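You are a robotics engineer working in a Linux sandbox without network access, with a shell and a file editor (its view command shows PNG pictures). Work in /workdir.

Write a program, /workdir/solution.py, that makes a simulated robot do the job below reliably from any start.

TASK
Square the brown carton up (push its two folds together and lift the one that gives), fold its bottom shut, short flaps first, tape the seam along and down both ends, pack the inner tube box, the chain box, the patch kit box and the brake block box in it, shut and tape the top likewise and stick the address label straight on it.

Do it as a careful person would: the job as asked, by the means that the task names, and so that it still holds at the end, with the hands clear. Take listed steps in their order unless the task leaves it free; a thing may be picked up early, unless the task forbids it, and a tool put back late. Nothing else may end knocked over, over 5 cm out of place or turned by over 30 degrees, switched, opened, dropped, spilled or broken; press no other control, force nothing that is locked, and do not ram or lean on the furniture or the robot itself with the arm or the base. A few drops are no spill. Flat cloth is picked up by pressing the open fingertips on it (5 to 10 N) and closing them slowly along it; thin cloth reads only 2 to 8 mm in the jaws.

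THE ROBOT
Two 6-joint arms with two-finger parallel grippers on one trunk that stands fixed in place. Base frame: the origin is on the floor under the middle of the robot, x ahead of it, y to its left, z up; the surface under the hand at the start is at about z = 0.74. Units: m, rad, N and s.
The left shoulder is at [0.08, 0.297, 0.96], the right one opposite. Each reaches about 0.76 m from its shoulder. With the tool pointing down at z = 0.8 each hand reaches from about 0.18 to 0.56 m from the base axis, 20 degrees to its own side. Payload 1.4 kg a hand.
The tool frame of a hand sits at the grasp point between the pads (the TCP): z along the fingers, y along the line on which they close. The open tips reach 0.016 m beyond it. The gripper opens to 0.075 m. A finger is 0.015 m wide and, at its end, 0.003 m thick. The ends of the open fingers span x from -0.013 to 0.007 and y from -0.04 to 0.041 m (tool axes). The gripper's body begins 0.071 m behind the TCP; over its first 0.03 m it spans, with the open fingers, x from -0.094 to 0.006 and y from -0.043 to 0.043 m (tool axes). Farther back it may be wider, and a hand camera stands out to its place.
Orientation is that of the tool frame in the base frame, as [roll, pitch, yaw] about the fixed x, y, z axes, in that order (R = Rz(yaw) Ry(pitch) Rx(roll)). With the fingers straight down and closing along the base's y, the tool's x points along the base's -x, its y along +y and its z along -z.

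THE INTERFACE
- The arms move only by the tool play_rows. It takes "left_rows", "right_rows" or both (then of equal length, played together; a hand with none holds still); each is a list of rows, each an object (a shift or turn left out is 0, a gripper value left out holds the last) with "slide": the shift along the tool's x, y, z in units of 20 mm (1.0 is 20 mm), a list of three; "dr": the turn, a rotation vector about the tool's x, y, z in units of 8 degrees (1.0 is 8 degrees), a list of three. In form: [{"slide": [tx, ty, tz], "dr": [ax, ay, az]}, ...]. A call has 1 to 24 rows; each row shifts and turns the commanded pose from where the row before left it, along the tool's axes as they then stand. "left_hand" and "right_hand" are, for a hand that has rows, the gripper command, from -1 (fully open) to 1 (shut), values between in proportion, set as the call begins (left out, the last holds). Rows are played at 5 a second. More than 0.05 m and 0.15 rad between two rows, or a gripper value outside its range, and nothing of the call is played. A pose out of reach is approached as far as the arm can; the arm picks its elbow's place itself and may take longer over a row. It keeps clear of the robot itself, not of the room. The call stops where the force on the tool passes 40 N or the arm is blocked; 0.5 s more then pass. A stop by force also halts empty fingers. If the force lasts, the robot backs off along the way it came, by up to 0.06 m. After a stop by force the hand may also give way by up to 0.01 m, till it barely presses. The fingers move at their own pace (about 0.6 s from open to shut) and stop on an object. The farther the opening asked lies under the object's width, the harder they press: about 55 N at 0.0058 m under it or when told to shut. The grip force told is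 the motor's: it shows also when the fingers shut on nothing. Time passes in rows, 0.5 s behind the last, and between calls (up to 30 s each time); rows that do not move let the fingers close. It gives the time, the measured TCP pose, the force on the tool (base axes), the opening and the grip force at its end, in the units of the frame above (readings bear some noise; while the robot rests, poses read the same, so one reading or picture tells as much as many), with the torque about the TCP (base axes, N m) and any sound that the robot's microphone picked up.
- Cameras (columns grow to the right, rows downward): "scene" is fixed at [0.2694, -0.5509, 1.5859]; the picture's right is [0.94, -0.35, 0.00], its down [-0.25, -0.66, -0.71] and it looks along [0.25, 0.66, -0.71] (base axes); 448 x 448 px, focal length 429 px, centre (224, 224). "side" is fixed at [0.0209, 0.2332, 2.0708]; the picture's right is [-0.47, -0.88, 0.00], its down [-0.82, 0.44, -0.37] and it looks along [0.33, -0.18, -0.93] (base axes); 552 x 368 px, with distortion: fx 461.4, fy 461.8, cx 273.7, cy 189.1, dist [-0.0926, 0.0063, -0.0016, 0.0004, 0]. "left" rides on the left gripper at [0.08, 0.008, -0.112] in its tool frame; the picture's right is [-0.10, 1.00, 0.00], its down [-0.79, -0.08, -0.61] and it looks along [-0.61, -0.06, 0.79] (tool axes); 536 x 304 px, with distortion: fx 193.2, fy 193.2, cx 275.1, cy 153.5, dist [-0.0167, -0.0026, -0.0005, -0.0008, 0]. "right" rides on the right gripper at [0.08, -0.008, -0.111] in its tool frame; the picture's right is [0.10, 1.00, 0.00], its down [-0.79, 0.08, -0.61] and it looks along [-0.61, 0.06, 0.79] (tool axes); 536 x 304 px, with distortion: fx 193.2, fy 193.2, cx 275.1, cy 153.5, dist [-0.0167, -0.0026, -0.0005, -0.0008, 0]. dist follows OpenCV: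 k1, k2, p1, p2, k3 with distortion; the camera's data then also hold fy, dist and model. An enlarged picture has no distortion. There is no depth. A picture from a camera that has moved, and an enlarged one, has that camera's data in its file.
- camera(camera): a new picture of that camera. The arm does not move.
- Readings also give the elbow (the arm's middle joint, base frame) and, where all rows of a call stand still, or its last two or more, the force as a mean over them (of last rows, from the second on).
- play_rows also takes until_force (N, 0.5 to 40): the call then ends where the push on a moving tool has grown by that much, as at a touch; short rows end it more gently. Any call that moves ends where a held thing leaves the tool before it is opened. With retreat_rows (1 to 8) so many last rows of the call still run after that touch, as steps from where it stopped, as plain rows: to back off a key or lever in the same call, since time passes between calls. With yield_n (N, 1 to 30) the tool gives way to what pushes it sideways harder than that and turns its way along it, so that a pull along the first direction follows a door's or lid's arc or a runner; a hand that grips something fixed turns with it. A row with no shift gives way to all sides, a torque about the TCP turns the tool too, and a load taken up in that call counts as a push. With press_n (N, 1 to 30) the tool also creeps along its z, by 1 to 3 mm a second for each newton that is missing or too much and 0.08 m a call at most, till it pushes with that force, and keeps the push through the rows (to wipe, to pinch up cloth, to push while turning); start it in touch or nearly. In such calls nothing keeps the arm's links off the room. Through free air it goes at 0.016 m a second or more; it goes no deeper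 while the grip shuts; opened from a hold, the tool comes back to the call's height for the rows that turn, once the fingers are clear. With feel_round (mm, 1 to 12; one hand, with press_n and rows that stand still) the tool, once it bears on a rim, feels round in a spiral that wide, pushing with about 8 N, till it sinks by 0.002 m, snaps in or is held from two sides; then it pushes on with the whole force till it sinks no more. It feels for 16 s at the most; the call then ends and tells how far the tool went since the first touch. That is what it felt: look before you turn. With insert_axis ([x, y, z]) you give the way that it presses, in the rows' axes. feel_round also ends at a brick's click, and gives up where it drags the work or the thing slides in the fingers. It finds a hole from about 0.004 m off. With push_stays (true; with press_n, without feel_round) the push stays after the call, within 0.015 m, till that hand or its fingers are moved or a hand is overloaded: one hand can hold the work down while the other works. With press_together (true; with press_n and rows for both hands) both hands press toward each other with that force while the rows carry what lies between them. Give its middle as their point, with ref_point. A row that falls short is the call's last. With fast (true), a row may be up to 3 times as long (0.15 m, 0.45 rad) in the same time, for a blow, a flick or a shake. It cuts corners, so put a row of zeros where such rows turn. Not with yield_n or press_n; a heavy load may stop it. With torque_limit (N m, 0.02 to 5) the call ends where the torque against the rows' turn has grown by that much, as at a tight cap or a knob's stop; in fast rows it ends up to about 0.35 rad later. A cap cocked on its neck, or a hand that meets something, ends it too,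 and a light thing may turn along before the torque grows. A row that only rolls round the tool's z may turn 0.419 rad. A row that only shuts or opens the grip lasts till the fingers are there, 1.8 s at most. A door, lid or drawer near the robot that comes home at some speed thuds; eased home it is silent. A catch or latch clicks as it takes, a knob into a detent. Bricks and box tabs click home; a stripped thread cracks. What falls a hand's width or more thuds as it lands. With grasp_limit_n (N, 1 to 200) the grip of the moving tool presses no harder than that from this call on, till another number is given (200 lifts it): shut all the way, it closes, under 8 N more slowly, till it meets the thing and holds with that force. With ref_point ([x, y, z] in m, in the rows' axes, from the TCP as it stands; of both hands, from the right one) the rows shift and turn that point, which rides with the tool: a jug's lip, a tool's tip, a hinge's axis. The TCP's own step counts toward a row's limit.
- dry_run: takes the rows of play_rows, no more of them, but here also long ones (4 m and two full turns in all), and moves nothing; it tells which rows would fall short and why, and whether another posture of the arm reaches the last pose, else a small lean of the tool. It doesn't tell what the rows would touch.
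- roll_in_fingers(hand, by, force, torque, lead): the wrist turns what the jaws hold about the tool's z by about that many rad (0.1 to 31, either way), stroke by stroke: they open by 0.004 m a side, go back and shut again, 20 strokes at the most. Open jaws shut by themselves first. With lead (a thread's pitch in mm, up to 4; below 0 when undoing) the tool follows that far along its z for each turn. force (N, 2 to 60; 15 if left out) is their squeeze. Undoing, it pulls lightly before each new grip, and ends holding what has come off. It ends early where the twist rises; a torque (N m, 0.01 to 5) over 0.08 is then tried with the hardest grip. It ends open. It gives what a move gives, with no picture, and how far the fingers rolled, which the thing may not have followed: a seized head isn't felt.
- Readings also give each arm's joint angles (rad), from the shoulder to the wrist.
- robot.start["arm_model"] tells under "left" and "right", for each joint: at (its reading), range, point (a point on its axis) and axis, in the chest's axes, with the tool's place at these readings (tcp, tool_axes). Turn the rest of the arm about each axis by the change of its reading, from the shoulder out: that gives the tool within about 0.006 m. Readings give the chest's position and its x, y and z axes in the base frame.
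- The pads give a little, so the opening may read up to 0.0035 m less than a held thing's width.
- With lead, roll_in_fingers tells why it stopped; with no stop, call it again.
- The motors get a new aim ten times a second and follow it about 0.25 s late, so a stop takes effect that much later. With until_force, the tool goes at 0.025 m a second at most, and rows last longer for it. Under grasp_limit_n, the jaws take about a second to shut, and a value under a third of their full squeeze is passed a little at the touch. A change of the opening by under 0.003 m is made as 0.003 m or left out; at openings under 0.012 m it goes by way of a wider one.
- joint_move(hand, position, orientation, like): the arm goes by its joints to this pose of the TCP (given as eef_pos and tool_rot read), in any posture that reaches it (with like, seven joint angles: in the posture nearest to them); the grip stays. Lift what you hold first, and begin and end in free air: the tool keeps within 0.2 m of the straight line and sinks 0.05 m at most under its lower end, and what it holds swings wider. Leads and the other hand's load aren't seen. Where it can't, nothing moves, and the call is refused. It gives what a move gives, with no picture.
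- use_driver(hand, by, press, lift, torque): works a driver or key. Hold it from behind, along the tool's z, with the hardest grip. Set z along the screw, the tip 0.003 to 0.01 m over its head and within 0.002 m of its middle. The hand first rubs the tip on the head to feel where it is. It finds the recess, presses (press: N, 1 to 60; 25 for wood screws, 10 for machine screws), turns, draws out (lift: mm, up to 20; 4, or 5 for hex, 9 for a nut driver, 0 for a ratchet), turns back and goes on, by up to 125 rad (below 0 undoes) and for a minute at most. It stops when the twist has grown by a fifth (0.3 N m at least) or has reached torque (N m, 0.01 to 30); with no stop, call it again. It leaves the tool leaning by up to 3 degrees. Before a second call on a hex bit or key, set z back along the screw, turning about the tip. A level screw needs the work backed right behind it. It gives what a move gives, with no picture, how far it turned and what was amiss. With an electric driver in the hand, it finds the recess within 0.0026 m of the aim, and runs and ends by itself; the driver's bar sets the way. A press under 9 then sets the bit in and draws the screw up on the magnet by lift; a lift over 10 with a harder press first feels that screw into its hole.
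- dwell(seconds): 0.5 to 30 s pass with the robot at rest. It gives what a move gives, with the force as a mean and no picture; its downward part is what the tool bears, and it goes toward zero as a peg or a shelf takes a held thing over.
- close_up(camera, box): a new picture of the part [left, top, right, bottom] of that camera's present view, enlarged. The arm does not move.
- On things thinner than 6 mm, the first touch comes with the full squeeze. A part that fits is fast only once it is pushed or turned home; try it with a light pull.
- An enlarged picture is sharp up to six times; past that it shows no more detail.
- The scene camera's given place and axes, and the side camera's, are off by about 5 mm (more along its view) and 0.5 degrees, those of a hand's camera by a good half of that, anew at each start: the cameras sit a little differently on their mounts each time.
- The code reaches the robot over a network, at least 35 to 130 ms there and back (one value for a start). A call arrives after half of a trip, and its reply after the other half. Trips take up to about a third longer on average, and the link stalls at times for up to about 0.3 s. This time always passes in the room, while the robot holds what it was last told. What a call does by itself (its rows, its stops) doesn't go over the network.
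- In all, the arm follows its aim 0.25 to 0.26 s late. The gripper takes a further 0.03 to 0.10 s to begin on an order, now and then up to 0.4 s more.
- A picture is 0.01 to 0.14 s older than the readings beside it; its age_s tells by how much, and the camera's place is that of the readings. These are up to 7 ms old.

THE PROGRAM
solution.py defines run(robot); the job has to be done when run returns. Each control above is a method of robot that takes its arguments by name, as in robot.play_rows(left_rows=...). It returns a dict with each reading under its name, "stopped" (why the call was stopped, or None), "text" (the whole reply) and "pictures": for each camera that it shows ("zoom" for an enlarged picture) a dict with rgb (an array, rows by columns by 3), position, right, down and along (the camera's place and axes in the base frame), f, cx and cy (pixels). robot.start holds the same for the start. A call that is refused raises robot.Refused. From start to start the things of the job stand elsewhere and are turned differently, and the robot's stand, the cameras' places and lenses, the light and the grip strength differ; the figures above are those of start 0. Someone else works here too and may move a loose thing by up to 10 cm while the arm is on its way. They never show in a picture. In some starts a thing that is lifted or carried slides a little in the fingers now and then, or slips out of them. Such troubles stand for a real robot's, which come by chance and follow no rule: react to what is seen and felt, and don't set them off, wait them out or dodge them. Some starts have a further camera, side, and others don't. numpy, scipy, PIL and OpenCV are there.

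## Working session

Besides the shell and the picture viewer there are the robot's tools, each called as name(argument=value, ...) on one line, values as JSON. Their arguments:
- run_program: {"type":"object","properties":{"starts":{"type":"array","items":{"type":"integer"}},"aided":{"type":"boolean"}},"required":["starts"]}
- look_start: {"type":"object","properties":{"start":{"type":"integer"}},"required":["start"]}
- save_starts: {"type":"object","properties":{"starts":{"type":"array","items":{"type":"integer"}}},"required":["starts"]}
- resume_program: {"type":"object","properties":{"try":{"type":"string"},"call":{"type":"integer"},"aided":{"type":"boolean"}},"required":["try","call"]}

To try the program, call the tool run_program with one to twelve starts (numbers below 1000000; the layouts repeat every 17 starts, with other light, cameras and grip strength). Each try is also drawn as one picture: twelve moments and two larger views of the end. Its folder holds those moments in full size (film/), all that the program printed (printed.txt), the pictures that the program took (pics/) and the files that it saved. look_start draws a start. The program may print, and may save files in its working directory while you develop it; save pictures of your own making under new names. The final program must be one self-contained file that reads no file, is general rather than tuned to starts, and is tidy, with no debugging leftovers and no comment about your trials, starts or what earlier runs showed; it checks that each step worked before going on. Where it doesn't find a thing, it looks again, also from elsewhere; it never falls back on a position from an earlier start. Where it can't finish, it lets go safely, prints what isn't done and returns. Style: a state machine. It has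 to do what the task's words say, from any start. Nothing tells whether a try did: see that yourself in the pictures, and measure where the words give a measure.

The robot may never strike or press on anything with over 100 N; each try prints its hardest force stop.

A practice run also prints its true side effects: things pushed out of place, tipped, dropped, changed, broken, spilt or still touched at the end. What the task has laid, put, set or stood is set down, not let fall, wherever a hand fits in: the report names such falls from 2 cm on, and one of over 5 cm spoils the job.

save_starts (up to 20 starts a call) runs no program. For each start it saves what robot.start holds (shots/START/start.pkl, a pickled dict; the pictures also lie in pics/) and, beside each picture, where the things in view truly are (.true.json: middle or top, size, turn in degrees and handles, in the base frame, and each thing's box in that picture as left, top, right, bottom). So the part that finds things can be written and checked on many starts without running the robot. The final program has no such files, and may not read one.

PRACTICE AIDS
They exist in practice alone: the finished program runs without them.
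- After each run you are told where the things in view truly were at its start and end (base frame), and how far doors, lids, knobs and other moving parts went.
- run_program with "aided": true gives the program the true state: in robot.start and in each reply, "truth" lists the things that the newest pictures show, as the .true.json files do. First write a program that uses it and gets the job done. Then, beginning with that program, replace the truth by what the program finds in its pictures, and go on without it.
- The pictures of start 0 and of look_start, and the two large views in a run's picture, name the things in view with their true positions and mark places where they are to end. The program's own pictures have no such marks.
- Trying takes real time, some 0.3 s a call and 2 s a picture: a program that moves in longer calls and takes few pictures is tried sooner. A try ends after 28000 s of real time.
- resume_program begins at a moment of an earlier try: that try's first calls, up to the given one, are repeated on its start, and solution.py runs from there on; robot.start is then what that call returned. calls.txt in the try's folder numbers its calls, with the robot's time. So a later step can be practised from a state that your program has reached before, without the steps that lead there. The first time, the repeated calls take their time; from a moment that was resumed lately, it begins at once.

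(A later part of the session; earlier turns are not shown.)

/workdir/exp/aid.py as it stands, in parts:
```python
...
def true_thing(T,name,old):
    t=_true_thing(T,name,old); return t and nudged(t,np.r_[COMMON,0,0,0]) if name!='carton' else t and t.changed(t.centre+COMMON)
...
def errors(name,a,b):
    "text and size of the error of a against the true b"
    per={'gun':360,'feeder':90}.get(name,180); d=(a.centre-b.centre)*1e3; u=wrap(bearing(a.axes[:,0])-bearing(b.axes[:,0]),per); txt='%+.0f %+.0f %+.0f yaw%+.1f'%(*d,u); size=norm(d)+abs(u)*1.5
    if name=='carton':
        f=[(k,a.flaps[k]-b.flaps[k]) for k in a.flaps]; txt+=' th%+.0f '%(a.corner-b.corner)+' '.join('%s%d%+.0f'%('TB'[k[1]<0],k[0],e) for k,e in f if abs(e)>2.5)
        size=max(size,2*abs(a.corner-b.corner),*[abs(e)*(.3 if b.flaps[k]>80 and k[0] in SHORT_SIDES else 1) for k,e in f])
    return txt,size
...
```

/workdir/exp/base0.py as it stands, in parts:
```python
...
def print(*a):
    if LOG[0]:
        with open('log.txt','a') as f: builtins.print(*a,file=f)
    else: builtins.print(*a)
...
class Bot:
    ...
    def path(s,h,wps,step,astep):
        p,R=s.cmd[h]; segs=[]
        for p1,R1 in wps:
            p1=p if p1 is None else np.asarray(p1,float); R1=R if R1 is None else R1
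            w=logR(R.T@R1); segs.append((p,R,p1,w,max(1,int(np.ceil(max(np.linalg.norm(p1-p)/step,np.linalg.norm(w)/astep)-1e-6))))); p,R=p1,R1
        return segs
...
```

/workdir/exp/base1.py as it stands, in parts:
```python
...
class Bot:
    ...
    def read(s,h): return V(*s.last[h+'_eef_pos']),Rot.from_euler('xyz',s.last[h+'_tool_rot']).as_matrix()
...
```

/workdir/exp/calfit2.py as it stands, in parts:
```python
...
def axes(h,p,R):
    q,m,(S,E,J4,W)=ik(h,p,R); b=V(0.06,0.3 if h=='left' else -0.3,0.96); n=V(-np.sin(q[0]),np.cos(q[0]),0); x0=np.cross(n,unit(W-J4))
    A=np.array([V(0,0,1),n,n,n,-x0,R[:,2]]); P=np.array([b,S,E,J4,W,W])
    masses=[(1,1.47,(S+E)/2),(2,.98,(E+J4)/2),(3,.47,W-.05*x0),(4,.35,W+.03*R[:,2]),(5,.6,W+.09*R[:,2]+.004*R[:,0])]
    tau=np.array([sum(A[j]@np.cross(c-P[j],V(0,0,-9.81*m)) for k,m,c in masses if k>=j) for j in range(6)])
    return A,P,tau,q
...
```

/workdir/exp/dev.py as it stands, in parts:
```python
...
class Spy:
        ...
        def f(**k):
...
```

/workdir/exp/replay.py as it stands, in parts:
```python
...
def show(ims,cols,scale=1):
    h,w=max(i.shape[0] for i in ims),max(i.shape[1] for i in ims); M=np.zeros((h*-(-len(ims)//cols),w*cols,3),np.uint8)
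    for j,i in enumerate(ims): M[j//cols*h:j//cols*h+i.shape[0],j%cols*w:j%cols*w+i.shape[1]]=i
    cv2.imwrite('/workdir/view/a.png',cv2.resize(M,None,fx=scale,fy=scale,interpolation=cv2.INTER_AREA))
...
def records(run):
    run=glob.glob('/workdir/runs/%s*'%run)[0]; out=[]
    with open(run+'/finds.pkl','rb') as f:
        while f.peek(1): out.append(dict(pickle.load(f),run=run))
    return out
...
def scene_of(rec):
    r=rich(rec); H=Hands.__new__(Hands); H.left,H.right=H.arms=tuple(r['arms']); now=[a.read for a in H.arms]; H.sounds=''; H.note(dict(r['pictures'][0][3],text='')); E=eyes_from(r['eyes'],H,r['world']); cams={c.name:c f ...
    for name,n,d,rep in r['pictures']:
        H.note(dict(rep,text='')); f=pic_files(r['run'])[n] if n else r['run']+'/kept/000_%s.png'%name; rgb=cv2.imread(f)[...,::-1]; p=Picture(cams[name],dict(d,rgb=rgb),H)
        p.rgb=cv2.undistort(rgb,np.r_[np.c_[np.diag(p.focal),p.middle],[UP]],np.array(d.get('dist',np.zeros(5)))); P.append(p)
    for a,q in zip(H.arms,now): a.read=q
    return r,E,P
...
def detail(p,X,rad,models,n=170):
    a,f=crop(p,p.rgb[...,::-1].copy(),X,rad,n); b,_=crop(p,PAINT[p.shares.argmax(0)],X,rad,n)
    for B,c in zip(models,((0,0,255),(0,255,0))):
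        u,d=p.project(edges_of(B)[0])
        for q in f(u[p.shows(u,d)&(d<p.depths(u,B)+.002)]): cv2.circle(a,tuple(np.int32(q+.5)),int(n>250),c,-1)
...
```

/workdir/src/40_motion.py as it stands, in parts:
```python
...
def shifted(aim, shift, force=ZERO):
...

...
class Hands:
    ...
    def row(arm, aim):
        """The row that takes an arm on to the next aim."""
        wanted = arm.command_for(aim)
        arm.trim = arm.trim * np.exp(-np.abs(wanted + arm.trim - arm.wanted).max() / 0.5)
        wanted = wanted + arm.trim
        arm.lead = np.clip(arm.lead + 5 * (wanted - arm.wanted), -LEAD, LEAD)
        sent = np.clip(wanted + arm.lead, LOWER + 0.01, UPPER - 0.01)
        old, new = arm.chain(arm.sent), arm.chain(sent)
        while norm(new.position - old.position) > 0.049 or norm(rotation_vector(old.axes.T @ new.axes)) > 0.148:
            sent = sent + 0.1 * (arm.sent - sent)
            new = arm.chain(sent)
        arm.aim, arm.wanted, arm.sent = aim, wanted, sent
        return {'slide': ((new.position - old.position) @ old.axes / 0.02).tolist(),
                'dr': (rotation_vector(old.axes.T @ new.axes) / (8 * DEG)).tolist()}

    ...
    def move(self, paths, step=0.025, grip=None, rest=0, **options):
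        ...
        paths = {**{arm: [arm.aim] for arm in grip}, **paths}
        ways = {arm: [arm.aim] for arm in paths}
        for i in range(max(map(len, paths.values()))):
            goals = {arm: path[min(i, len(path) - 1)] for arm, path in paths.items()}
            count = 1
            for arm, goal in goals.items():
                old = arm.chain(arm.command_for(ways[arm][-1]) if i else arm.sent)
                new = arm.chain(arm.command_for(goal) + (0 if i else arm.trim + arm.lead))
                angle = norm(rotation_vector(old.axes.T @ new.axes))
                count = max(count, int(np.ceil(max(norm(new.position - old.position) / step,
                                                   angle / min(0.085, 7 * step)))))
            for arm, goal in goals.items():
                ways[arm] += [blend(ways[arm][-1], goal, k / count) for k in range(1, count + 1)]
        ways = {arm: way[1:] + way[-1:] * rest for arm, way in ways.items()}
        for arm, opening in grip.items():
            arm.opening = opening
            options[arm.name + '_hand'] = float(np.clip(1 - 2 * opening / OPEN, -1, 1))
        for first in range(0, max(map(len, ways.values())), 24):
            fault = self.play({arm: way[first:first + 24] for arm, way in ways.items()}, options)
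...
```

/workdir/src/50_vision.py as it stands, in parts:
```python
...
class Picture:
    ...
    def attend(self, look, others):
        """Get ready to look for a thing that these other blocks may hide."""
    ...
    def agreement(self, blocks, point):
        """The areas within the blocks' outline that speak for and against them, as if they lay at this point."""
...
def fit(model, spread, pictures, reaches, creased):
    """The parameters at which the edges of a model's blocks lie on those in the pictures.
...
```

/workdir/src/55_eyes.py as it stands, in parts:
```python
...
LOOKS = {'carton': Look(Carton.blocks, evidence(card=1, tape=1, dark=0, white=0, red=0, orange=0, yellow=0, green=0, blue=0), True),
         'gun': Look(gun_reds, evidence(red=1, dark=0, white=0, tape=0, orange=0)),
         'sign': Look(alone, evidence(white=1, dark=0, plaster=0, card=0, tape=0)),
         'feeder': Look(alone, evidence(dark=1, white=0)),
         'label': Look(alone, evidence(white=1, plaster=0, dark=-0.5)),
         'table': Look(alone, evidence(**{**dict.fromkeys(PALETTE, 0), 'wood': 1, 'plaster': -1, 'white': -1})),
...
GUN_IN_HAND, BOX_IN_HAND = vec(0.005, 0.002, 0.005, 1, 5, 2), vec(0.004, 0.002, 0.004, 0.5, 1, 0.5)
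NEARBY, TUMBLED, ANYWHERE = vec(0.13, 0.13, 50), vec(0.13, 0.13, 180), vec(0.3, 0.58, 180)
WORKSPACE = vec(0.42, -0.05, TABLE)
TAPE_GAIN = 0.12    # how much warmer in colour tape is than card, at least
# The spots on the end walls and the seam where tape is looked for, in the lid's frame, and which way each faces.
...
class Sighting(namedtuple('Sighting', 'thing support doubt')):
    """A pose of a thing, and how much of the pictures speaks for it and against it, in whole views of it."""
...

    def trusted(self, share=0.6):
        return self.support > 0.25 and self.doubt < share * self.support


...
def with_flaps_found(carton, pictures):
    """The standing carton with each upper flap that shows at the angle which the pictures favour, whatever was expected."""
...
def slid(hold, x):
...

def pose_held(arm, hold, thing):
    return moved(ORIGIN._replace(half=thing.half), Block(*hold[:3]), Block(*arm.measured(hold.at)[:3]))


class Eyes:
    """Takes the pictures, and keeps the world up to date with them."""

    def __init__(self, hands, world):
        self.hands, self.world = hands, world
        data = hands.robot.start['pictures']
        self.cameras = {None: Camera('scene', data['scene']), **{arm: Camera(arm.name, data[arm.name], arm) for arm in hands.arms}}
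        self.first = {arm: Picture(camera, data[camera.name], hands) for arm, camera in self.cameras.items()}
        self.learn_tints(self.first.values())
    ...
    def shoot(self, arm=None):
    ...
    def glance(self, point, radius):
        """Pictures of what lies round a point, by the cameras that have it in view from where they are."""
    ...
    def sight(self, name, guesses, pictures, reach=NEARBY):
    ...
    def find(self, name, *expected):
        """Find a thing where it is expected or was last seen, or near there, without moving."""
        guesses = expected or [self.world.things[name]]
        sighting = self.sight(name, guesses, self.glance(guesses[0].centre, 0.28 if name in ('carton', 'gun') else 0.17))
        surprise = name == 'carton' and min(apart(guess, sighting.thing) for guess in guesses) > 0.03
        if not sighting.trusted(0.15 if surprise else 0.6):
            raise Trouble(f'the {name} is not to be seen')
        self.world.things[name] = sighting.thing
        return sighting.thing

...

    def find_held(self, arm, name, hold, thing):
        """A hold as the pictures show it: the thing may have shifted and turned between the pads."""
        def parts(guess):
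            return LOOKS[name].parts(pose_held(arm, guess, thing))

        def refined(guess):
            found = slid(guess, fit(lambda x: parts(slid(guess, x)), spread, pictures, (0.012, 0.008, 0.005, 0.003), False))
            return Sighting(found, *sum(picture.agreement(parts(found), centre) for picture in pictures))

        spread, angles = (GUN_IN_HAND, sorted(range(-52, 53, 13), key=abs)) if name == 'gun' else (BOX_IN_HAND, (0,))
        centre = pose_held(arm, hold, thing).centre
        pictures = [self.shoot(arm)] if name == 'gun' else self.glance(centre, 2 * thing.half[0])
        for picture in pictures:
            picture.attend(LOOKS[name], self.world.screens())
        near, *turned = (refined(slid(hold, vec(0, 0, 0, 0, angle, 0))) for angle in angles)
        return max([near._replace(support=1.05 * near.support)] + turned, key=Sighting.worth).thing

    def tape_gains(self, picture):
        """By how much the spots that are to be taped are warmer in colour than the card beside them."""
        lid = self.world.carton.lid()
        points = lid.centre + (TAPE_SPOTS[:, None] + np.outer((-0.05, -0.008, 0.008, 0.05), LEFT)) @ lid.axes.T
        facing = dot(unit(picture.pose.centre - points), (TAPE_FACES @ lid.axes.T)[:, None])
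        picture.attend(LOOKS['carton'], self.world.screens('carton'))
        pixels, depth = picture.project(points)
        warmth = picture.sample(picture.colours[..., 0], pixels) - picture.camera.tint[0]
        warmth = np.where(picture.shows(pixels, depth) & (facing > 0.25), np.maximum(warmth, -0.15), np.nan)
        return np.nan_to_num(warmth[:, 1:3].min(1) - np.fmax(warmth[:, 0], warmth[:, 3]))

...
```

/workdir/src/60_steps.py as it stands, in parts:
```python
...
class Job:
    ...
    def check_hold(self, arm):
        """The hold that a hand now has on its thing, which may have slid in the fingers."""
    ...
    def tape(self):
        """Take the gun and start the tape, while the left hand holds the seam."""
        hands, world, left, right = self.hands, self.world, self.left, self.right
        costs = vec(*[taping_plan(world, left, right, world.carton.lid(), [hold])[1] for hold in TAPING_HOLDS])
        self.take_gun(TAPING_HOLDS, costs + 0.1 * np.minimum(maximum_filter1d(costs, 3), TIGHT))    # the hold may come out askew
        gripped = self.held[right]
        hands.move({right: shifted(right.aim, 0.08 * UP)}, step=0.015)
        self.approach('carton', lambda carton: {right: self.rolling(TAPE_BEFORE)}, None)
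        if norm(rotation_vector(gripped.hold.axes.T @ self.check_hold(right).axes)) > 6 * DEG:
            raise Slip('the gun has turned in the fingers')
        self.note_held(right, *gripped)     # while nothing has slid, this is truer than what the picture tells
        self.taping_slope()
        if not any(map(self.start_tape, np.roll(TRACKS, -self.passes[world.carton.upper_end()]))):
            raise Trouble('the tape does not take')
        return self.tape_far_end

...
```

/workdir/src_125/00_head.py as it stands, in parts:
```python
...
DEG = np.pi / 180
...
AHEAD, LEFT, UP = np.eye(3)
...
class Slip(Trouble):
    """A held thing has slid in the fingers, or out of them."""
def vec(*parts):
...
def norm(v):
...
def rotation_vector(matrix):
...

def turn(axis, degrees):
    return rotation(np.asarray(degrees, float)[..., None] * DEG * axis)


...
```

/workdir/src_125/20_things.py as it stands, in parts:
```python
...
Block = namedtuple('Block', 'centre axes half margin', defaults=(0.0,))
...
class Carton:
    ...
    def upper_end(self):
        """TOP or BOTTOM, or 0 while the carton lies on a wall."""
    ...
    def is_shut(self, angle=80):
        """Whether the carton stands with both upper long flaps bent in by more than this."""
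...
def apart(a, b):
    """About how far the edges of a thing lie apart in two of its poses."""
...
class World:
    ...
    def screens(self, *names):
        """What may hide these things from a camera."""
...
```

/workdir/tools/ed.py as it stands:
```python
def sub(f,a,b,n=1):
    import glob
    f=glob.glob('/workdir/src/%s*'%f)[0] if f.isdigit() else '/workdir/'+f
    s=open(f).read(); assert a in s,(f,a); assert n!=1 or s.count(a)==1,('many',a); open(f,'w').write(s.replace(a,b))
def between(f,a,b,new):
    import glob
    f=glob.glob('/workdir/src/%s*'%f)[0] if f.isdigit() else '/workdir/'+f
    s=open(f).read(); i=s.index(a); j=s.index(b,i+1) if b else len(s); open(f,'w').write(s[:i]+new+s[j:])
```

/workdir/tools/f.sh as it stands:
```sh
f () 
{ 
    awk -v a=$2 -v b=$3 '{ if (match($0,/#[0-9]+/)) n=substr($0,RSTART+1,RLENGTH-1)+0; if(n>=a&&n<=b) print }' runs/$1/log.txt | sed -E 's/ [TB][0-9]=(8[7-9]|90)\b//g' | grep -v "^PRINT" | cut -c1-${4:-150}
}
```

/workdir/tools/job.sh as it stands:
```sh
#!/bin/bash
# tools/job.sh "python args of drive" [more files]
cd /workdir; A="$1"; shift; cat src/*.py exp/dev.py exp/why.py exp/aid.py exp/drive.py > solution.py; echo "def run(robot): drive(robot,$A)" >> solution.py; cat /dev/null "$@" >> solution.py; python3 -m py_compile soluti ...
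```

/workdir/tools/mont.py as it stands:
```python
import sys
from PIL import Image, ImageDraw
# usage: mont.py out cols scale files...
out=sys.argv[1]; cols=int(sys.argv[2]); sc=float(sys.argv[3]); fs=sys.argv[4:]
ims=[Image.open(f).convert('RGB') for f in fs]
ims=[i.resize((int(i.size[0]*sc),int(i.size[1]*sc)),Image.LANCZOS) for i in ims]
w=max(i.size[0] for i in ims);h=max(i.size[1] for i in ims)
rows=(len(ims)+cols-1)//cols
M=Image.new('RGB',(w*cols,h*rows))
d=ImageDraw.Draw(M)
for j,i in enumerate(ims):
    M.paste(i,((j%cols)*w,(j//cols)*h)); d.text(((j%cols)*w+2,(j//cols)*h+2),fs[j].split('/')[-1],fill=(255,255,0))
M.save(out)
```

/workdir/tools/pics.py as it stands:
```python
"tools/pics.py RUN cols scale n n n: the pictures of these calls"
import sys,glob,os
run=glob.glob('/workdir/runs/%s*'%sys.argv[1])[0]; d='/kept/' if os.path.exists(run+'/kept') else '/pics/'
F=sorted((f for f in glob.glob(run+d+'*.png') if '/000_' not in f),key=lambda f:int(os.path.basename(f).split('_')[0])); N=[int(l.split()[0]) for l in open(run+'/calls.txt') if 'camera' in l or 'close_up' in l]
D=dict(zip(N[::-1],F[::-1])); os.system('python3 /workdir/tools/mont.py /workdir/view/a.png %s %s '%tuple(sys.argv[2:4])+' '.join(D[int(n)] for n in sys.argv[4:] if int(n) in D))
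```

```bash
cd /workdir; sed -n 188p runs/125_start138/log.txt | cut -c1-200; cat > exp/sw2.py <<'EOF'
exec(open('/workdir/exp/replay.py').read())
for run in sys.argv[1:]:
  cnt=0
  for rec in records(run):
    if rec['kind']!='sight' or rec['name']!='carton' or rec['who']!='take_stock': continue
    r,E,P=scene_of(rec); t=true_thing(r['truth'],'carton',r['guesses'][0])
    if not t or not t.upper_end(): continue
    cnt+=1
    if cnt>3: break
    s=E.sight('carton',r['guesses'],P,*r['args']); t0=time.process_time()
    s2=E.sight('carton',[with_flaps_found(s.thing,P)],P) if not s.thing.is_shut() else s
    print(run,rec['n'],errors('carton',s.thing,t)[0],'=>',errors('carton',s2.thing,t)[0],'%.0fs'%(time.process_time()-t0))
EOF
export OMP_NUM_THREADS=1; (python3 exp/sw2.py 125_start137 118_start129 125_start135 125_start138 > /tmp/a.txt 2>&1 &
cat > exp/held2.py <<'EOF'
exec(open('/workdir/exp/replay.py').read())
for run in sys.argv[1:]:
  for rec in records(run):
    if rec['kind']!='held' or rec['name']!='gun': continue
    r,E,P=scene_of(rec); arm=E.hands.right; E.shoot=lambda *a:P[0]; t0=time.process_time(); hold=r['hold']
    new=E.find_held(arm,'gun',hold,r['thing']); t=r['truth'].get('red tape gun'); p=pose_held(arm,new,r['thing']); rv=(rotation_vector(hold.axes.T@new.axes)/DEG).round()
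    e=errors('gun',p,true_thing(r['truth'],'gun',p)) if t else ('',0)
    if abs(rv).max()>3 or e[1]>12: print(run,rec['n'],rv,e[0],t and 'tilt%+.0f'%(np.arccos(min(1,p.axes[2,2]))/DEG-t['tilt']),'%.1fs'%(time.process_time()-t0))
EOF
python3 exp/held2.py 125_start138 125_start141 125_start134 125_start135 125_start139 125_start140 125_start142 118_start128 > /tmp/b.txt 2>&1; wait); cat /tmp/a.txt /tmp/b.txt
```

```text
#899 confirm carton 0.383 -0.088 0.792 u85 z1.00 th88 T0=90 B0=90 T1=90 B1=90 T2=90 B2=90 T3=90 B3=90 | off 1 s 0.14/0.03 0s +0 +1 +0 yaw-0.3 th-0  
125_start137 243 -2 +1 -1 yaw+0.5 th+0 T1-4 B1-32 T3+4 => -3 +0 -1 yaw+0.6 th+0 T1-4 T3+4 4s
125_start137 272 -3 -0 -1 yaw+0.4 th+0 B1-38 T3+3 => -3 +0 -1 yaw+0.4 th-0 T3+4 4s
125_start137 328 -0 +5 -1 yaw+1.8 th+1 B0+3 B1-48 => -1 +5 -1 yaw+1.7 th+1 B0+3 4s
118_start129 283 -0 -5 -1 yaw+0.3 th-1 B0-36 T1+7 B1+4 T2+3 B2-27 => +2 -3 -1 yaw+0.1 th+1 T1+9 B1+6 4s
118_start129 373 -2 -3 -1 yaw+0.2 th-1 T0+5 B0-38 T2+3 => -2 -3 -1 yaw+0.0 th-1 T0+6 B0+3 B1+3 4s
125_start135 362 -5 -1 -1 yaw-0.2 th-0 T3-3 => -4 -0 -1 yaw-0.2 th+0 T3-3 1s
125_start138 938 +0 -0 +0 yaw+0.1 th-0  => +0 -0 +0 yaw+0.1 th-0  0s
125_start138 1038 +0 -0 +0 yaw-0.0 th-0  => +0 -0 +0 yaw-0.0 th-0  0s
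125_start138 1184 +0 -0 +0 yaw+0.1 th-0  => +0 -0 +0 yaw+0.1 th-0  0s
125_start138 904 [ 0.  4. -0.] +3 -3 +1 yaw-1.0 tilt-0 0.2s
125_start138 1129 [ 0.  4. -0.] +1 +1 +1 yaw-3.5 tilt-1 0.2s
125_start138 1148 [0. 4. 0.] +2 -5 -0 yaw-0.4 tilt-1 0.2s
125_start138 1463 [-0. 39. -1.] +11 +9 +54 yaw+32.0 tilt+27 0.2s
125_start138 1469 [-0. 23. -1.] -32 -37 -41 yaw-1.0 tilt+12 0.2s
125_start138 1474 [ 0. 10. -0.] -16 -25 -64 yaw-3.2 tilt-22 0.2s
125_start138 1821 [ 0.  4. -2.] +2 +1 +3 yaw+6.8 tilt+1 0.2s
125_start141 320 [-0. -1. -0.] -5 +2 +1 yaw-11.9 tilt-3 0.2s
125_start141 853 [ 0. -4.  0.] -6 -1 +8 yaw-1.1 tilt-5 0.2s
125_start134 275 [-0. -1. -0.] -2 +5 +2 yaw-13.1 tilt-2 0.2s
125_start134 712 [-0. -1. -1.] -3 +4 +4 yaw-10.1 tilt-2 0.2s
125_start135 303 [-0. -1. -0.] -8 +2 +0 yaw-7.0 tilt-2 0.2s
125_start135 412 [-0. -1. -0.] -8 +2 +0 yaw-9.2 tilt-2 0.2s
125_start135 861 [-0.  2. -1.] -8 +2 +3 yaw+9.2 tilt+1 0.2s
125_start135 890 [ 0.  2. -1.] -9 -5 +1 yaw-1.4 tilt+1 0.2s
125_start139 781 [ 0.  4. -1.] +5 +0 +4 yaw+3.2 tilt+1 0.2s
125_start139 820 [ 0.  4. -1.] -0 -1 -1 yaw+0.0 tilt+1 0.2s
125_start140 269 [-0. -0. -1.] -5 -0 +2 yaw-8.0 tilt-2 0.2s
125_start140 772 [-0. -0. -1.] -6 -2 +2 yaw-11.1 tilt-2 0.2s
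125_start142 280 [-0.  0. -1.] +4 +2 +4 yaw-8.8 tilt-1 0.2s
118_start128 887 [-0. -0. -0.] +7 -1 +1 yaw-12.3 tilt-3 0.2s
```

```bash
cd /workdir; source tools/f.sh; f 125_start138 1440 1500 200; cat exp/seeheld.py; python3 tools/pics.py 125_start138 3 0.8 1463 1469 1474
```

```text
#1445 hold_seam carton 0.383 -0.088 0.792 u85 z1.00 th88 | off 2 sl 2.53/0.07 1s -0 +1 +0 yaw+0.3 th+1  
=== #1445 tape t=2646 cpu=275 
#1453 take_gun gun [ 0.378 -0.445  0.769] 43 | off 4 slr 2.77/0.41 1s -0 +0 +0 yaw+2.5 
#1462 tape carton 0.383 -0.088 0.792 u85 z1.00 th88 | off 2 sl 2.38/0.11 1s -1 +1 +0 yaw-0.3 th+0  
#1463 held gun slid [ 3. -1. -2.] [-0.  26.2 -0.5] -27 +8 +45 yaw-46.1 tilt-11.0 | -0 +9 +53 yaw+24.0 tilt+14.8 |
TROUBLE the gun has turned in the fingers #1463 ['tape:2573']
l [ 0.383 -0.012  0.84 ] err [-5  7 -5] dq [-0.3  1.9  0.7  2.   1.4  0.2] F [  0.    0.2 -14.6] w 0.0450
r [ 0.369 -0.231  0.8  ] err [0 1 0] dq [ 0.6 -1.  -0.7 -1.6 -0.7 -1.8] F [-20.9   2.1  17.6] w 0.0219
=== #1463 retrieve_gun t=2682 cpu=283 
#1469 held gun slid [-8. -1.  2.] [-0.1 22.5 -0.8] -35 -38 -21 yaw-0.2 tilt-10.4 | -32 -37 -41 yaw-1.0 tilt+12.1 |
TROUBLE no posture serves to put the gun down #1469 ['retrieve_gun:2248', 'let_go:2207', 'put_down:2174', 'best_of:633']
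free_place right 10244 of 2: 0:[ 0.   -0.73  1.  ] sph51/61 -119mm; 1:[ 0.   -0.73  1.  ] sph51/61 -119mm
free_place right 10170 of 2: 0:[ 0.   -0.73  1.  ] sph51/61 -79mm; 1:[ 0.   -0.73  1.  ] sph51/61 -79mm
=== #1469 take_stock t=2696 cpu=284 
#1474 held gun slid [-4. -1.  0.] [ 0.   9.6 -0.2] -19 -26 -56 yaw-2.9 tilt-32.0 | -16 -25 -64 yaw-3.2 tilt-22.3 |
   felt -7.9
   #1485 None ['heard: thud']
#1489 put_down gun [ 0.398 -0.339  0.769] 45 | off 36 sr 2.83/0.09 0s -1 -6 +0 yaw-0.5 
"seeheld.py run:n,n run:n rad px"
exec(open('/workdir/exp/replay.py').read())
A=[]
for spec in sys.argv[3:]:
    run,ns=spec.split(':'); ns=eval(ns+',')
    for rec in records(run):
        if rec['n'] not in ns or rec['kind']!='held': continue
        r,E,P=scene_of(rec); arm=getattr(E.hands,r['arm']); E.glance=lambda *a:P; E.shoot=lambda *a:P[-1]
        new=E.find_held(arm,r['name'],r['hold'],r['thing']); L=LOOKS[r['name']]
        a,b=(pose_held(arm,h,r['thing']) for h in (r['hold'],new))
        print(run,r['n'],[p.camera.name for p in P],((new.point-r['hold'].point)@r['hold'].axes*1e3).round(),(rotation_vector(r['hold'].axes.T@new.axes)/DEG).round(1))
        row=[detail(p,a.centre,float(sys.argv[1]),[L.parts(a),L.parts(b)],int(sys.argv[2]))[0] for p in P]
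        A+=row+[row[0]*0]*(3-len(row))
show(A,3)
```

View /workdir/view/a.png

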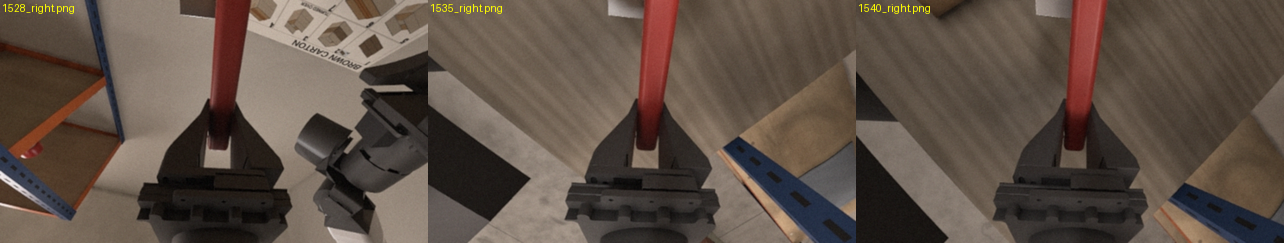

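```bash
cd /workdir/tools; python3 - <<'EOF'
from ed import *
between('55','    def find_held(self','    def tape_gains','''    def find_held(self, arm, name, hold, thing):
        """A hold as the pictures show it; of the gun, the hand's own camera tells best, unless it has swung out of view."""
        if name == 'gun':
            found = locate_held(arm, name, hold, thing, [self.shoot(arm)], self.world.screens())
            if angle_between(hold.axes, found.axes) < 10 * DEG:
                return found
        pictures = self.glance(pose_held(arm, hold, thing).centre, 2 * thing.half[0])
        return locate_held(arm, name, hold, thing, pictures, self.world.screens())

''')
sub('55','''class Eyes:''','''def locate_held(arm, name, hold, thing, pictures, others):
    """The hold that fits some pictures best: the thing may have shifted and turned between the pads."""
    def parts(guess):
        return LOOKS[name].parts(pose_held(arm, guess, thing))

    def refined(guess):
        found = slid(guess, fit(lambda x: parts(slid(guess, x)), spread, pictures, (0.012, 0.008, 0.005, 0.003), False))
        return Sighting(found, *sum(picture.agreement(parts(found), centre) for picture in pictures))

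    spread, angles = (GUN_IN_HAND, sorted(range(-65, 66, 13), key=abs)) if name == 'gun' else (BOX_IN_HAND, [0])
    centre = pose_held(arm, hold, thing).centre
    for picture in pictures:
        picture.attend(LOOKS[name], others)
    near, *turned = (refined(slid(hold, vec(0, 0, 0, 0, angle, 0))) for angle in angles)
    return max([near._replace(support=1.05 * near.support)] + turned, key=Sighting.worth).thing


class Eyes:''')
sub('00','''def turn(axis, degrees):''','''def angle_between(a, b):
    """The angle of the turn from one frame to another, in radians."""
    return norm(rotation_vector(a.T @ b))


def turn(axis, degrees):''')
sub('40','norm(rotation_vector(old.axes.T @ new.axes)) > 0.148','angle_between(old.axes, new.axes) > 0.148')
sub('40','''                angle = norm(rotation_vector(old.axes.T @ new.axes))
                count = max(count, int(np.ceil(max(norm(new.position - old.position) / step,
                                                   angle / min(0.085, 7 * step)))))''','''                count = max(count, int(np.ceil(max(norm(new.position - old.position) / step,
                                                   angle_between(old.axes, new.axes) / min(0.085, 7 * step)))))''')
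sub('60','norm(rotation_vector(gripped.hold.axes.T @ self.check_hold(right).axes)) > 6 * DEG','angle_between(gripped.hold.axes, self.check_hold(right).axes) > 6 * DEG')
EOF
cd ..; grep -n "norm(rotation_vector" src/*.py; cat > /tmp/t.py <<'EOF'
exec(open('/workdir/exp/replay.py').read())
R={r['n']:r for r in records('125_start138')}
r0,E0,P0=scene_of(R[1462]); r,E,P=scene_of(R[1463]); arm=E.hands.right; hold=r['hold']
for Q in (P,P+P0):
    new=locate_held(arm,'gun',hold,r['thing'],Q,E.world.screens()); t=r['truth'].get('red tape gun'); p=pose_held(arm,new,r['thing'])
    print((rotation_vector(hold.axes.T@new.axes)/DEG).round(),((new.point-hold.point)@hold.axes*1e3).round(),errors('gun',p,true_thing(r['truth'],'gun',p))[0],'tilt%+.0f'%(np.arccos(min(1,p.axes[2,2]))/DEG-t['tilt']))
show([detail(q,p.centre,.2,[LOOKS['gun'].parts(p)],330)[0] for q in Q],3)
EOF
OMP_NUM_THREADS=1 python3 /tmp/t.py
```

```text
src/00_head.py:59:    return norm(rotation_vector(a.T @ b))
src/20_things.py:150:    return norm(a.centre - b.centre) + 0.1 * norm(rotation_vector(a.axes.T @ b.axes))
[-0. 39. -1.] [-2. -1.  0.] +11 +9 +54 yaw+32.0 tilt+27
[-0. 38. -1.] [-1. -1.  1.] +11 +9 +54 yaw+31.9 tilt+26
```

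View /workdir/view/a.png

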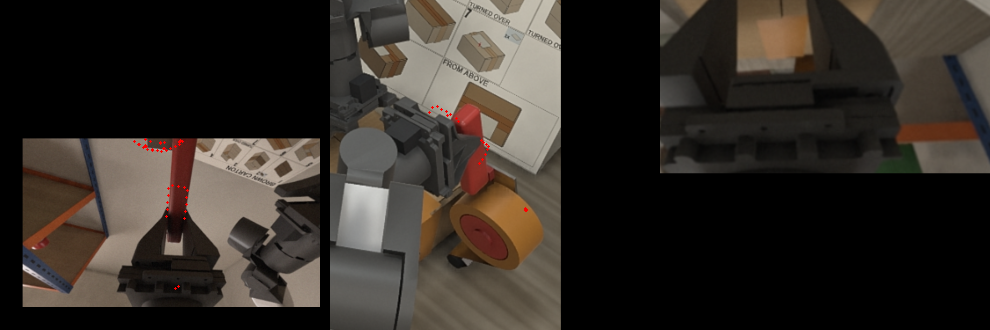

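```bash
cd /workdir; sed -i 's/0.1 \* norm(rotation_vector(a.axes.T @ b.axes))/0.1 * angle_between(a.axes, b.axes)/' src/20_things.py; cat > /tmp/t.py <<'EOF'
exec(open('/workdir/exp/replay.py').read())
R={r['n']:r for r in records('125_start138')}
r0,E0,P0=scene_of(R[1462]); r,E,P=scene_of(R[1463]); arm=E.hands.right; hold=r['hold']; Q=P+P0; thing=r['thing']; t=r['truth'].get('red tape gun')
parts=lambda g:LOOKS['gun'].parts(pose_held(arm,g,thing)); centre=pose_held(arm,hold,thing).centre
for q in Q: q.attend(LOOKS['gun'],E.world.screens())
print(hold.point, hold.axes[:,2]); ims=[]
for a in range(-65,66,13):
    g=slid(hold,vec(0,0,0,0,a,0)); f=slid(g,fit(lambda x:parts(slid(g,x)),GUN_IN_HAND,Q,(0.012,0.008,0.005,0.003),False)); p=pose_held(arm,f,thing)
    print(a,(rotation_vector(hold.axes.T@f.axes)/DEG).round(),((f.point-hold.point)@hold.axes*1e3).round(),errors('gun',p,true_thing(r['truth'],'gun',p))[0],'tilt%+.0f'%(np.arccos(min(1,p.axes[2,2]))/DEG-t['tilt']),*[(q.agreement(parts(f),centre)*1e4).round(1) for q in Q])
    if a in(-39,-26,0): ims+=[detail(q,centre,.2,[parts(f)],300)[0] for q in Q[:2]]
show(ims[::2]+[detail(Q[0],centre,.2,[],300)[1]]+ims[1::2]+[detail(Q[1],centre,.2,[],300)[1]],4)
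EOF
OMP_NUM_THREADS=1 python3 /tmp/t.py
```

```text
[-0.06  -0.019 -0.002] [-0.105 -0.007 -0.994]
-65 [  1. -61.   1.] [ 2. -5.  0.] -76 +23 +79 yaw-128.1 tilt-71 [ 1.5 13.6] [0.  9.6] [ 0. -0.]
-52 [ -0. -51.   1.] [-1.  1.  1.] -74 +15 +70 yaw-125.6 tilt-61 [ 1.2 38.2] [ 0.2 14.6] [ 0. -0.]
-39 [ -0. -37.   1.] [-2.  1. -1.] -64 +12 +57 yaw-120.5 tilt-47 [ 2.5 41.4] [ 1.4 15.9] [ 0. -0.]
-26 [  0. -20.   2.] [ 2.  1. -0.] -47 +8 +54 yaw-103.8 tilt-31 [11.1 52.4] [ 5.3 11.4] [ 0. -0.]
-13 [  0. -13.   0.] [-3.  0. -0.] -41 +9 +45 yaw-96.1 tilt-24 [ 9.4 28.2] [5.8 7.7] [0.  0.2]
0 [-0. -1.  1.] [ 6.  0. -1.] -28 +9 +51 yaw-51.7 tilt-12 [ 7.2 19.3] [2.3 0.3] [ 0. -0.]
13 [-0. 16. -1.] [-2. -0. -3.] -7 +8 +45 yaw+13.8 tilt+5 [4.5 6.3] [2.9 2.9] [ 0. -0.]
26 [-0. 25. -1.] [ 0. -0. -1.] -1 +8 +50 yaw+23.0 tilt+13 [4.  6.4] [2.4 4.4] [ 0. -0.]
39 [-0. 38. -1.] [-1. -1.  1.] +11 +9 +54 yaw+31.9 tilt+26 [4.3 5.8] [0.9 1.2] [ 0. -0.]
52 [-1. 49. -2.] [-3. -2. -2.] +22 +10 +61 yaw+36.2 tilt+37 [5.1 5.9] [1.  3.5] [ 0. -0.]
65 [-0. 65. -1.] [ 1. -2. -1.] +28 +13 +76 yaw+39.8 tilt+52 [5.3 7.8] [ 0.4 13.8] [ 0. -0.]
```

View /workdir/view/a.png

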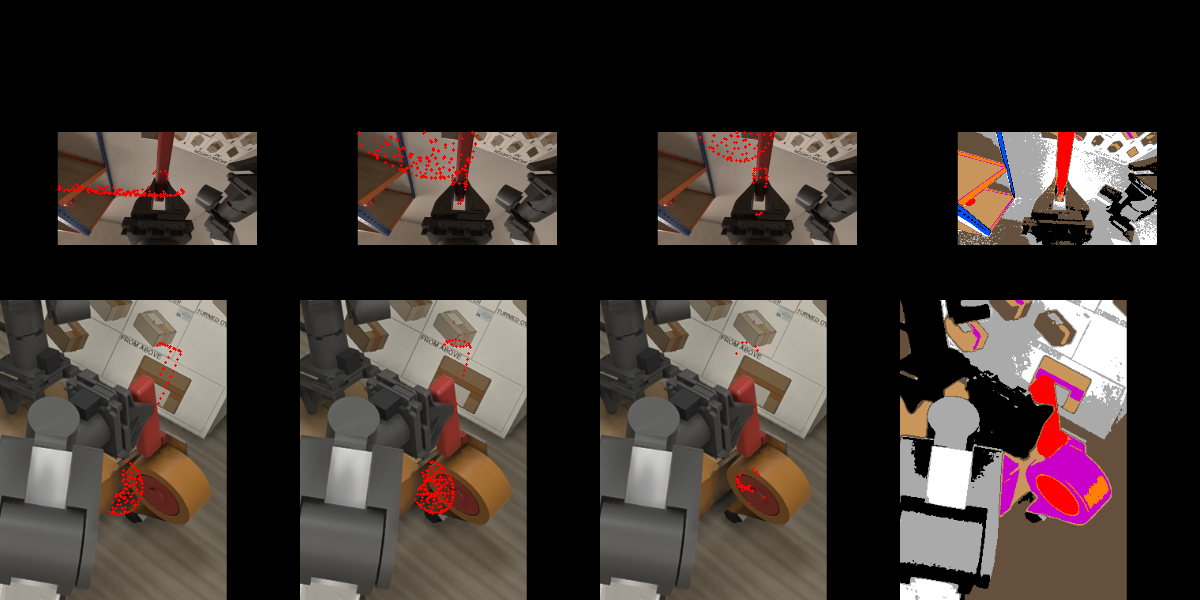

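```bash
cd /workdir/tools; python3 - <<'EOF'
from ed import *
sub('55','''    spread, angles = (GUN_IN_HAND, sorted(range(-65, 66, 13), key=abs)) if name == 'gun' else (BOX_IN_HAND, [0])
''','''    spread, slips = (GUN_IN_HAND, GUN_SLIPS) if name == 'gun' else (BOX_IN_HAND, [(0, 0)])
''')
sub('55','''    near, *turned = (refined(slid(hold, vec(0, 0, 0, 0, angle, 0))) for angle in angles)
    return max([near._replace(support=1.05 * near.support)] + turned, key=Sighting.worth).thing''','''    near, *slipped = (refined(slid(shifted(hold, along * AHEAD), vec(0, 0, 0, 0, angle, 0))) for along, angle in slips)
    return max([near._replace(support=1.05 * near.support)] + slipped, key=Sighting.worth).thing''')
sub('55','''NEARBY, TUMBLED''','''GUN_SLIPS = list(product((0, 0.02, -0.02, -0.04, -0.06), (0, -13, 13, -26, 26)))   # along the handle, and round the pads
NEARBY, TUMBLED''')
sub('55','''def pose_held(arm, hold, thing):''','''def slip_between(a, b):
    return apart(Block(*a[:3]), Block(*b[:3]))


def pose_held(arm, hold, thing):''')
sub('55','angle_between(hold.axes, found.axes) < 10 * DEG','slip_between(hold, found) < 0.025')
sub('55','unless it has swung out of view','unless it has slipped far')
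EOF
cd ..; cat > /tmp/t.py <<'EOF'
exec(open('/workdir/exp/replay.py').read())
R={r['n']:r for r in records('125_start138')}
r0,E0,P0=scene_of(R[1462]); r,E,P=scene_of(R[1463]); arm=E.hands.right; hold=r['hold']
for Q in (P,P+P0):
    new=locate_held(arm,'gun',hold,r['thing'],Q,E.world.screens()); t=r['truth'].get('red tape gun'); p=pose_held(arm,new,r['thing'])
    print((rotation_vector(hold.axes.T@new.axes)/DEG).round(),((new.point-hold.point)@hold.axes*1e3).round(),errors('gun',p,true_thing(r['truth'],'gun',p))[0],'tilt%+.0f'%(np.arccos(min(1,p.axes[2,2]))/DEG-t['tilt']))
EOF
cat > exp/held2.py <<'EOF'
exec(open('/workdir/exp/replay.py').read())
out=[]
for run in sorted(f for a in sys.argv[1:] for f in glob.glob('/workdir/runs/'+a)):
  run=os.path.basename(run)
  try: RR=records(run)
  except Exception: continue
  for rec in RR:
    if rec['kind']!='held' or rec['name']!='gun': continue
    try: r,E,P=scene_of(rec)
    except Exception: continue
    arm=E.hands.right; hold=r['hold']
    new=locate_held(arm,'gun',hold,r['thing'],P[:1],E.world.screens()); t=r['truth'].get('red tape gun'); p=pose_held(arm,new,r['thing']); rv=(rotation_vector(hold.axes.T@new.axes)/DEG).round()
    s=slip_between(hold,new)*1e3; out.append(round(s))
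    if s>11: print(run,rec['n'],round(s),rv,((new.point-hold.point)*1e3).round(),t and errors('gun',p,true_thing(r['truth'],'gun',p))[0],'|',t and errors('gun',pose_held(arm,hold,r['thing']),true_thing(r['truth'],'gun',p))[0])
print(sorted(Counter(out).items()))
EOF
export OMP_NUM_THREADS=1; python3 /tmp/t.py;  (python3 exp/held2.py '125*' '116*' > /tmp/a.txt 2>&1 & python3 exp/held2.py '118*' '117*' > /tmp/b.txt 2>&1; wait); cat /tmp/a.txt /tmp/b.txt
```

```text
[-0. 25. -2.] [-61.  -0.   4.] +26 -2 -5 yaw+25.7 tilt+14
[-0. 10. -1.] [-60.   1.   2.] -3 -3 -12 yaw-1.6 tilt-1
116_start116 298 39 [  0. -11.  -1.] [-19.  -1.   4.] +15 +0 +18 yaw+0.2 | -2 -6 +6 yaw+1.1
116_start116 374 14 [-0.  6. -1.] [-2.  0.  1.] +1 +1 +0 yaw-4.5 | -7 -0 +2 yaw-38.5
116_start116 927 15 [0. 1. 0.] [-12.  -2.  -1.] +1 -5 +0 yaw+0.4 | -9 -12 +2 yaw-0.1
125_start138 904 84 [-0. 14. -0.] [-60.   3.  -0.] +47 +31 -24 yaw-0.9 | +1 -1 +5 yaw-0.7
125_start138 1148 107 [ 0. 27.  1.] [-60.   0.   0.] +39 +21 -49 yaw+0.3 | +2 -6 +6 yaw-0.7
125_start138 1463 106 [-0. 25. -2.] [-61.   1.   2.] +26 -2 -5 yaw+25.7 | -27 +8 +45 yaw-46.1
125_start138 1469 68 [ 0. -2. -1.] [-63.   1.   1.] +12 +4 -19 yaw-0.8 | -35 -38 -21 yaw-0.2
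125_start138 1474 104 [  0. -26.   0.] [-59.   1.   1.] +14 +7 -6 yaw-2.3 | -19 -26 -56 yaw-2.9
125_start138 1821 13 [ 0.  4. -2.] [-5.  1.  1.] +2 +1 +3 yaw+6.8 | -4 -1 +9 yaw-17.4
[(2, 9), (3, 16), (4, 19), (5, 14), (6, 11), (7, 10), (8, 2), (9, 2), (10, 3), (13, 1), (14, 1), (15, 1), (39, 1), (68, 1), (84, 1), (104, 1), (106, 1), (107, 1)]
117_start121 799 82 [-0. 13. -0.] [-60.  -0.  -0.] +51 +26 -27 yaw-0.5 | +4 -5 +2 yaw+0.1
117_start121 1121 12 [ 0.  2. -0.] [-8.  0.  0.] +9 +0 +6 yaw+0.7 | +1 +1 +3 yaw+1.0
117_start122 321 12 [-0.  5. -1.] [-2.  0.  3.] +8 -1 +1 yaw+1.2 | +6 -1 +8 yaw+2.3
117_start133 283 11 [-0.  3. -0.] [-3.  4. -4.] +3 -4 +0 yaw+0.3 | -2 -2 +0 yaw+0.6
117_start133 749 14 [-0.  3. -5.] [1. 1. 4.] -32 +5 +3 yaw-33.2 | -39 -1 +4 yaw-64.5
117_start133 755 19 [-0. -2.  1.] [-15.  -0.   3.] +13 -5 +32 yaw-3.4 | -0 -12 +32 yaw-4.5
117_start133 761 19 [-0. -9. -0.] [-2.  2.  1.] +5 -6 +28 yaw-2.9 | +3 -5 +18 yaw-2.5
118_start126 788 103 [-0. 25. -1.] [-60.   1.  -3.] +39 +20 -45 yaw-1.7 | -7 -2 +4 yaw+0.1
[(2, 6), (3, 12), (4, 17), (5, 22), (6, 17), (7, 3), (8, 9), (9, 1), (10, 2), (11, 1), (12, 2), (14, 1), (19, 2), (82, 1), (103, 1)]
```

```bash
cd /workdir/tools; python3 - <<'EOF'
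from ed import *
between('55','def locate_held(','class Eyes:','''def locate_held(arm, name, holds, thing, pictures, others):
    """The hold that fits some pictures best, near the first of the given ones or else near one of the others."""
    def parts(hold):
        return LOOKS[name].parts(pose_held(arm, hold, thing))

    def refined(hold):
        found = slid(hold, fit(lambda x: parts(slid(hold, x)), spread, pictures, (0.012, 0.008, 0.005, 0.003), False))
        return Sighting(found, *sum(picture.agreement(parts(found), centre) for picture in pictures))

    spread, centre = GUN_IN_HAND if name == 'gun' else BOX_IN_HAND, pose_held(arm, holds[0], thing).centre
    for picture in pictures:
        picture.attend(LOOKS[name], others)
    near, *slipped = map(refined, holds)
    return max([near._replace(support=1.05 * near.support)] + slipped, key=Sighting.worth).thing


''')
between('55','    def find_held(self','    def tape_gains','''    def find_held(self, arm, name, hold, thing):
        """A hold as the pictures show it; of the gun, the hand's own camera tells best, unless it has slipped far."""
        holds, others = [hold], self.world.screens()
        if name == 'gun':
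            holds = [slid(hold, vec(0, 0, 0, 0, angle, 0)) for angle in (0, -26, -13, 13, 26)]
            found = locate_held(arm, name, holds, thing, [self.shoot(arm)], others)
            if slip_between(hold, found) < SLIP:
                return found
            holds = [shifted(hold, along * AHEAD) for along in (0, 0.02, -0.02, -0.04, -0.06) for hold in holds]
        return locate_held(arm, name, holds, thing, self.glance(pose_held(arm, hold, thing).centre, 2 * thing.half[0]), others)

''')
sub('55','''GUN_SLIPS = list(product((0, 0.02, -0.02, -0.04, -0.06), (0, -13, 13, -26, 26)))   # along the handle, and round the pads
''','')
sub('55','''TAPE_GAIN = 0.12''','''SLIP = 0.014        # by how much a hold may seem to change although nothing has slid
TAPE_GAIN = 0.12''')
sub('60','''        if angle_between(gripped.hold.axes, self.check_hold(right).axes) > 6 * DEG:
            raise Slip('the gun has turned in the fingers')''','''        if slip_between(gripped.hold, self.check_hold(right)) > SLIP:
            raise Slip('the gun has slid in the fingers')''')
EOF
cd ..; tools/job.sh "None,troubles=0"; cat tools/mockall.sh; tools/mockall.sh 2 7 2>&1 | tail -12 | cut -c1-200
```

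```text
#!/bin/bash
cd /workdir; export OMP_NUM_THREADS=1; mkdir -p /tmp/m; echo "${@:-$(seq 0 16)}" | tr ' ' '\n' | xargs -P2 -I{} sh -c 'LAY={} python3 tools/mock.py $(({}%17)) > /tmp/m/{}.txt 2>&1'
for n in ${@:-$(seq 0 16)}; do echo "$n: $(grep -c '^===' /tmp/m/$n.txt) $(grep -E 'TROUBLE|Done|Error' /tmp/m/$n.txt | cut -c1-130 | head -3) $(tail -1 /tmp/m/$n.txt | cut -d, -f2)"; done
2: 32 PRINT Done.  cpu 108.1
7: 33 PRINT Done.  cpu 73.2
```

```bash
cd /workdir/tools; python3 - <<'EOF'
from ed import *
sub('55','''    def trusted(self, share=0.6):
        return self.support > 0.25 and self.doubt < share * self.support''','''    def trusted(self, least=0.25, share=0.6):
        return self.support > least and self.doubt < share * self.support''')
sub('55','''        surprise = name == 'carton' and min(apart(guess, sighting.thing) for guess in guesses) > 0.03
        if not sighting.trusted(0.15 if surprise else 0.6):''','''        surprise = min(apart(guess, sighting.thing) for guess in guesses)
        if not sighting.trusted(0.25 if surprise > 0.008 else 0.08, 0.15 if surprise > 0.03 and name == 'carton' else 0.6):''')
sub('55','''or near there, without moving."""''','''or near there, without moving; a surprise takes more proof."""''')
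EOF
cd ..; tools/job.sh "None,troubles=10"
```

```text
(no output)
```

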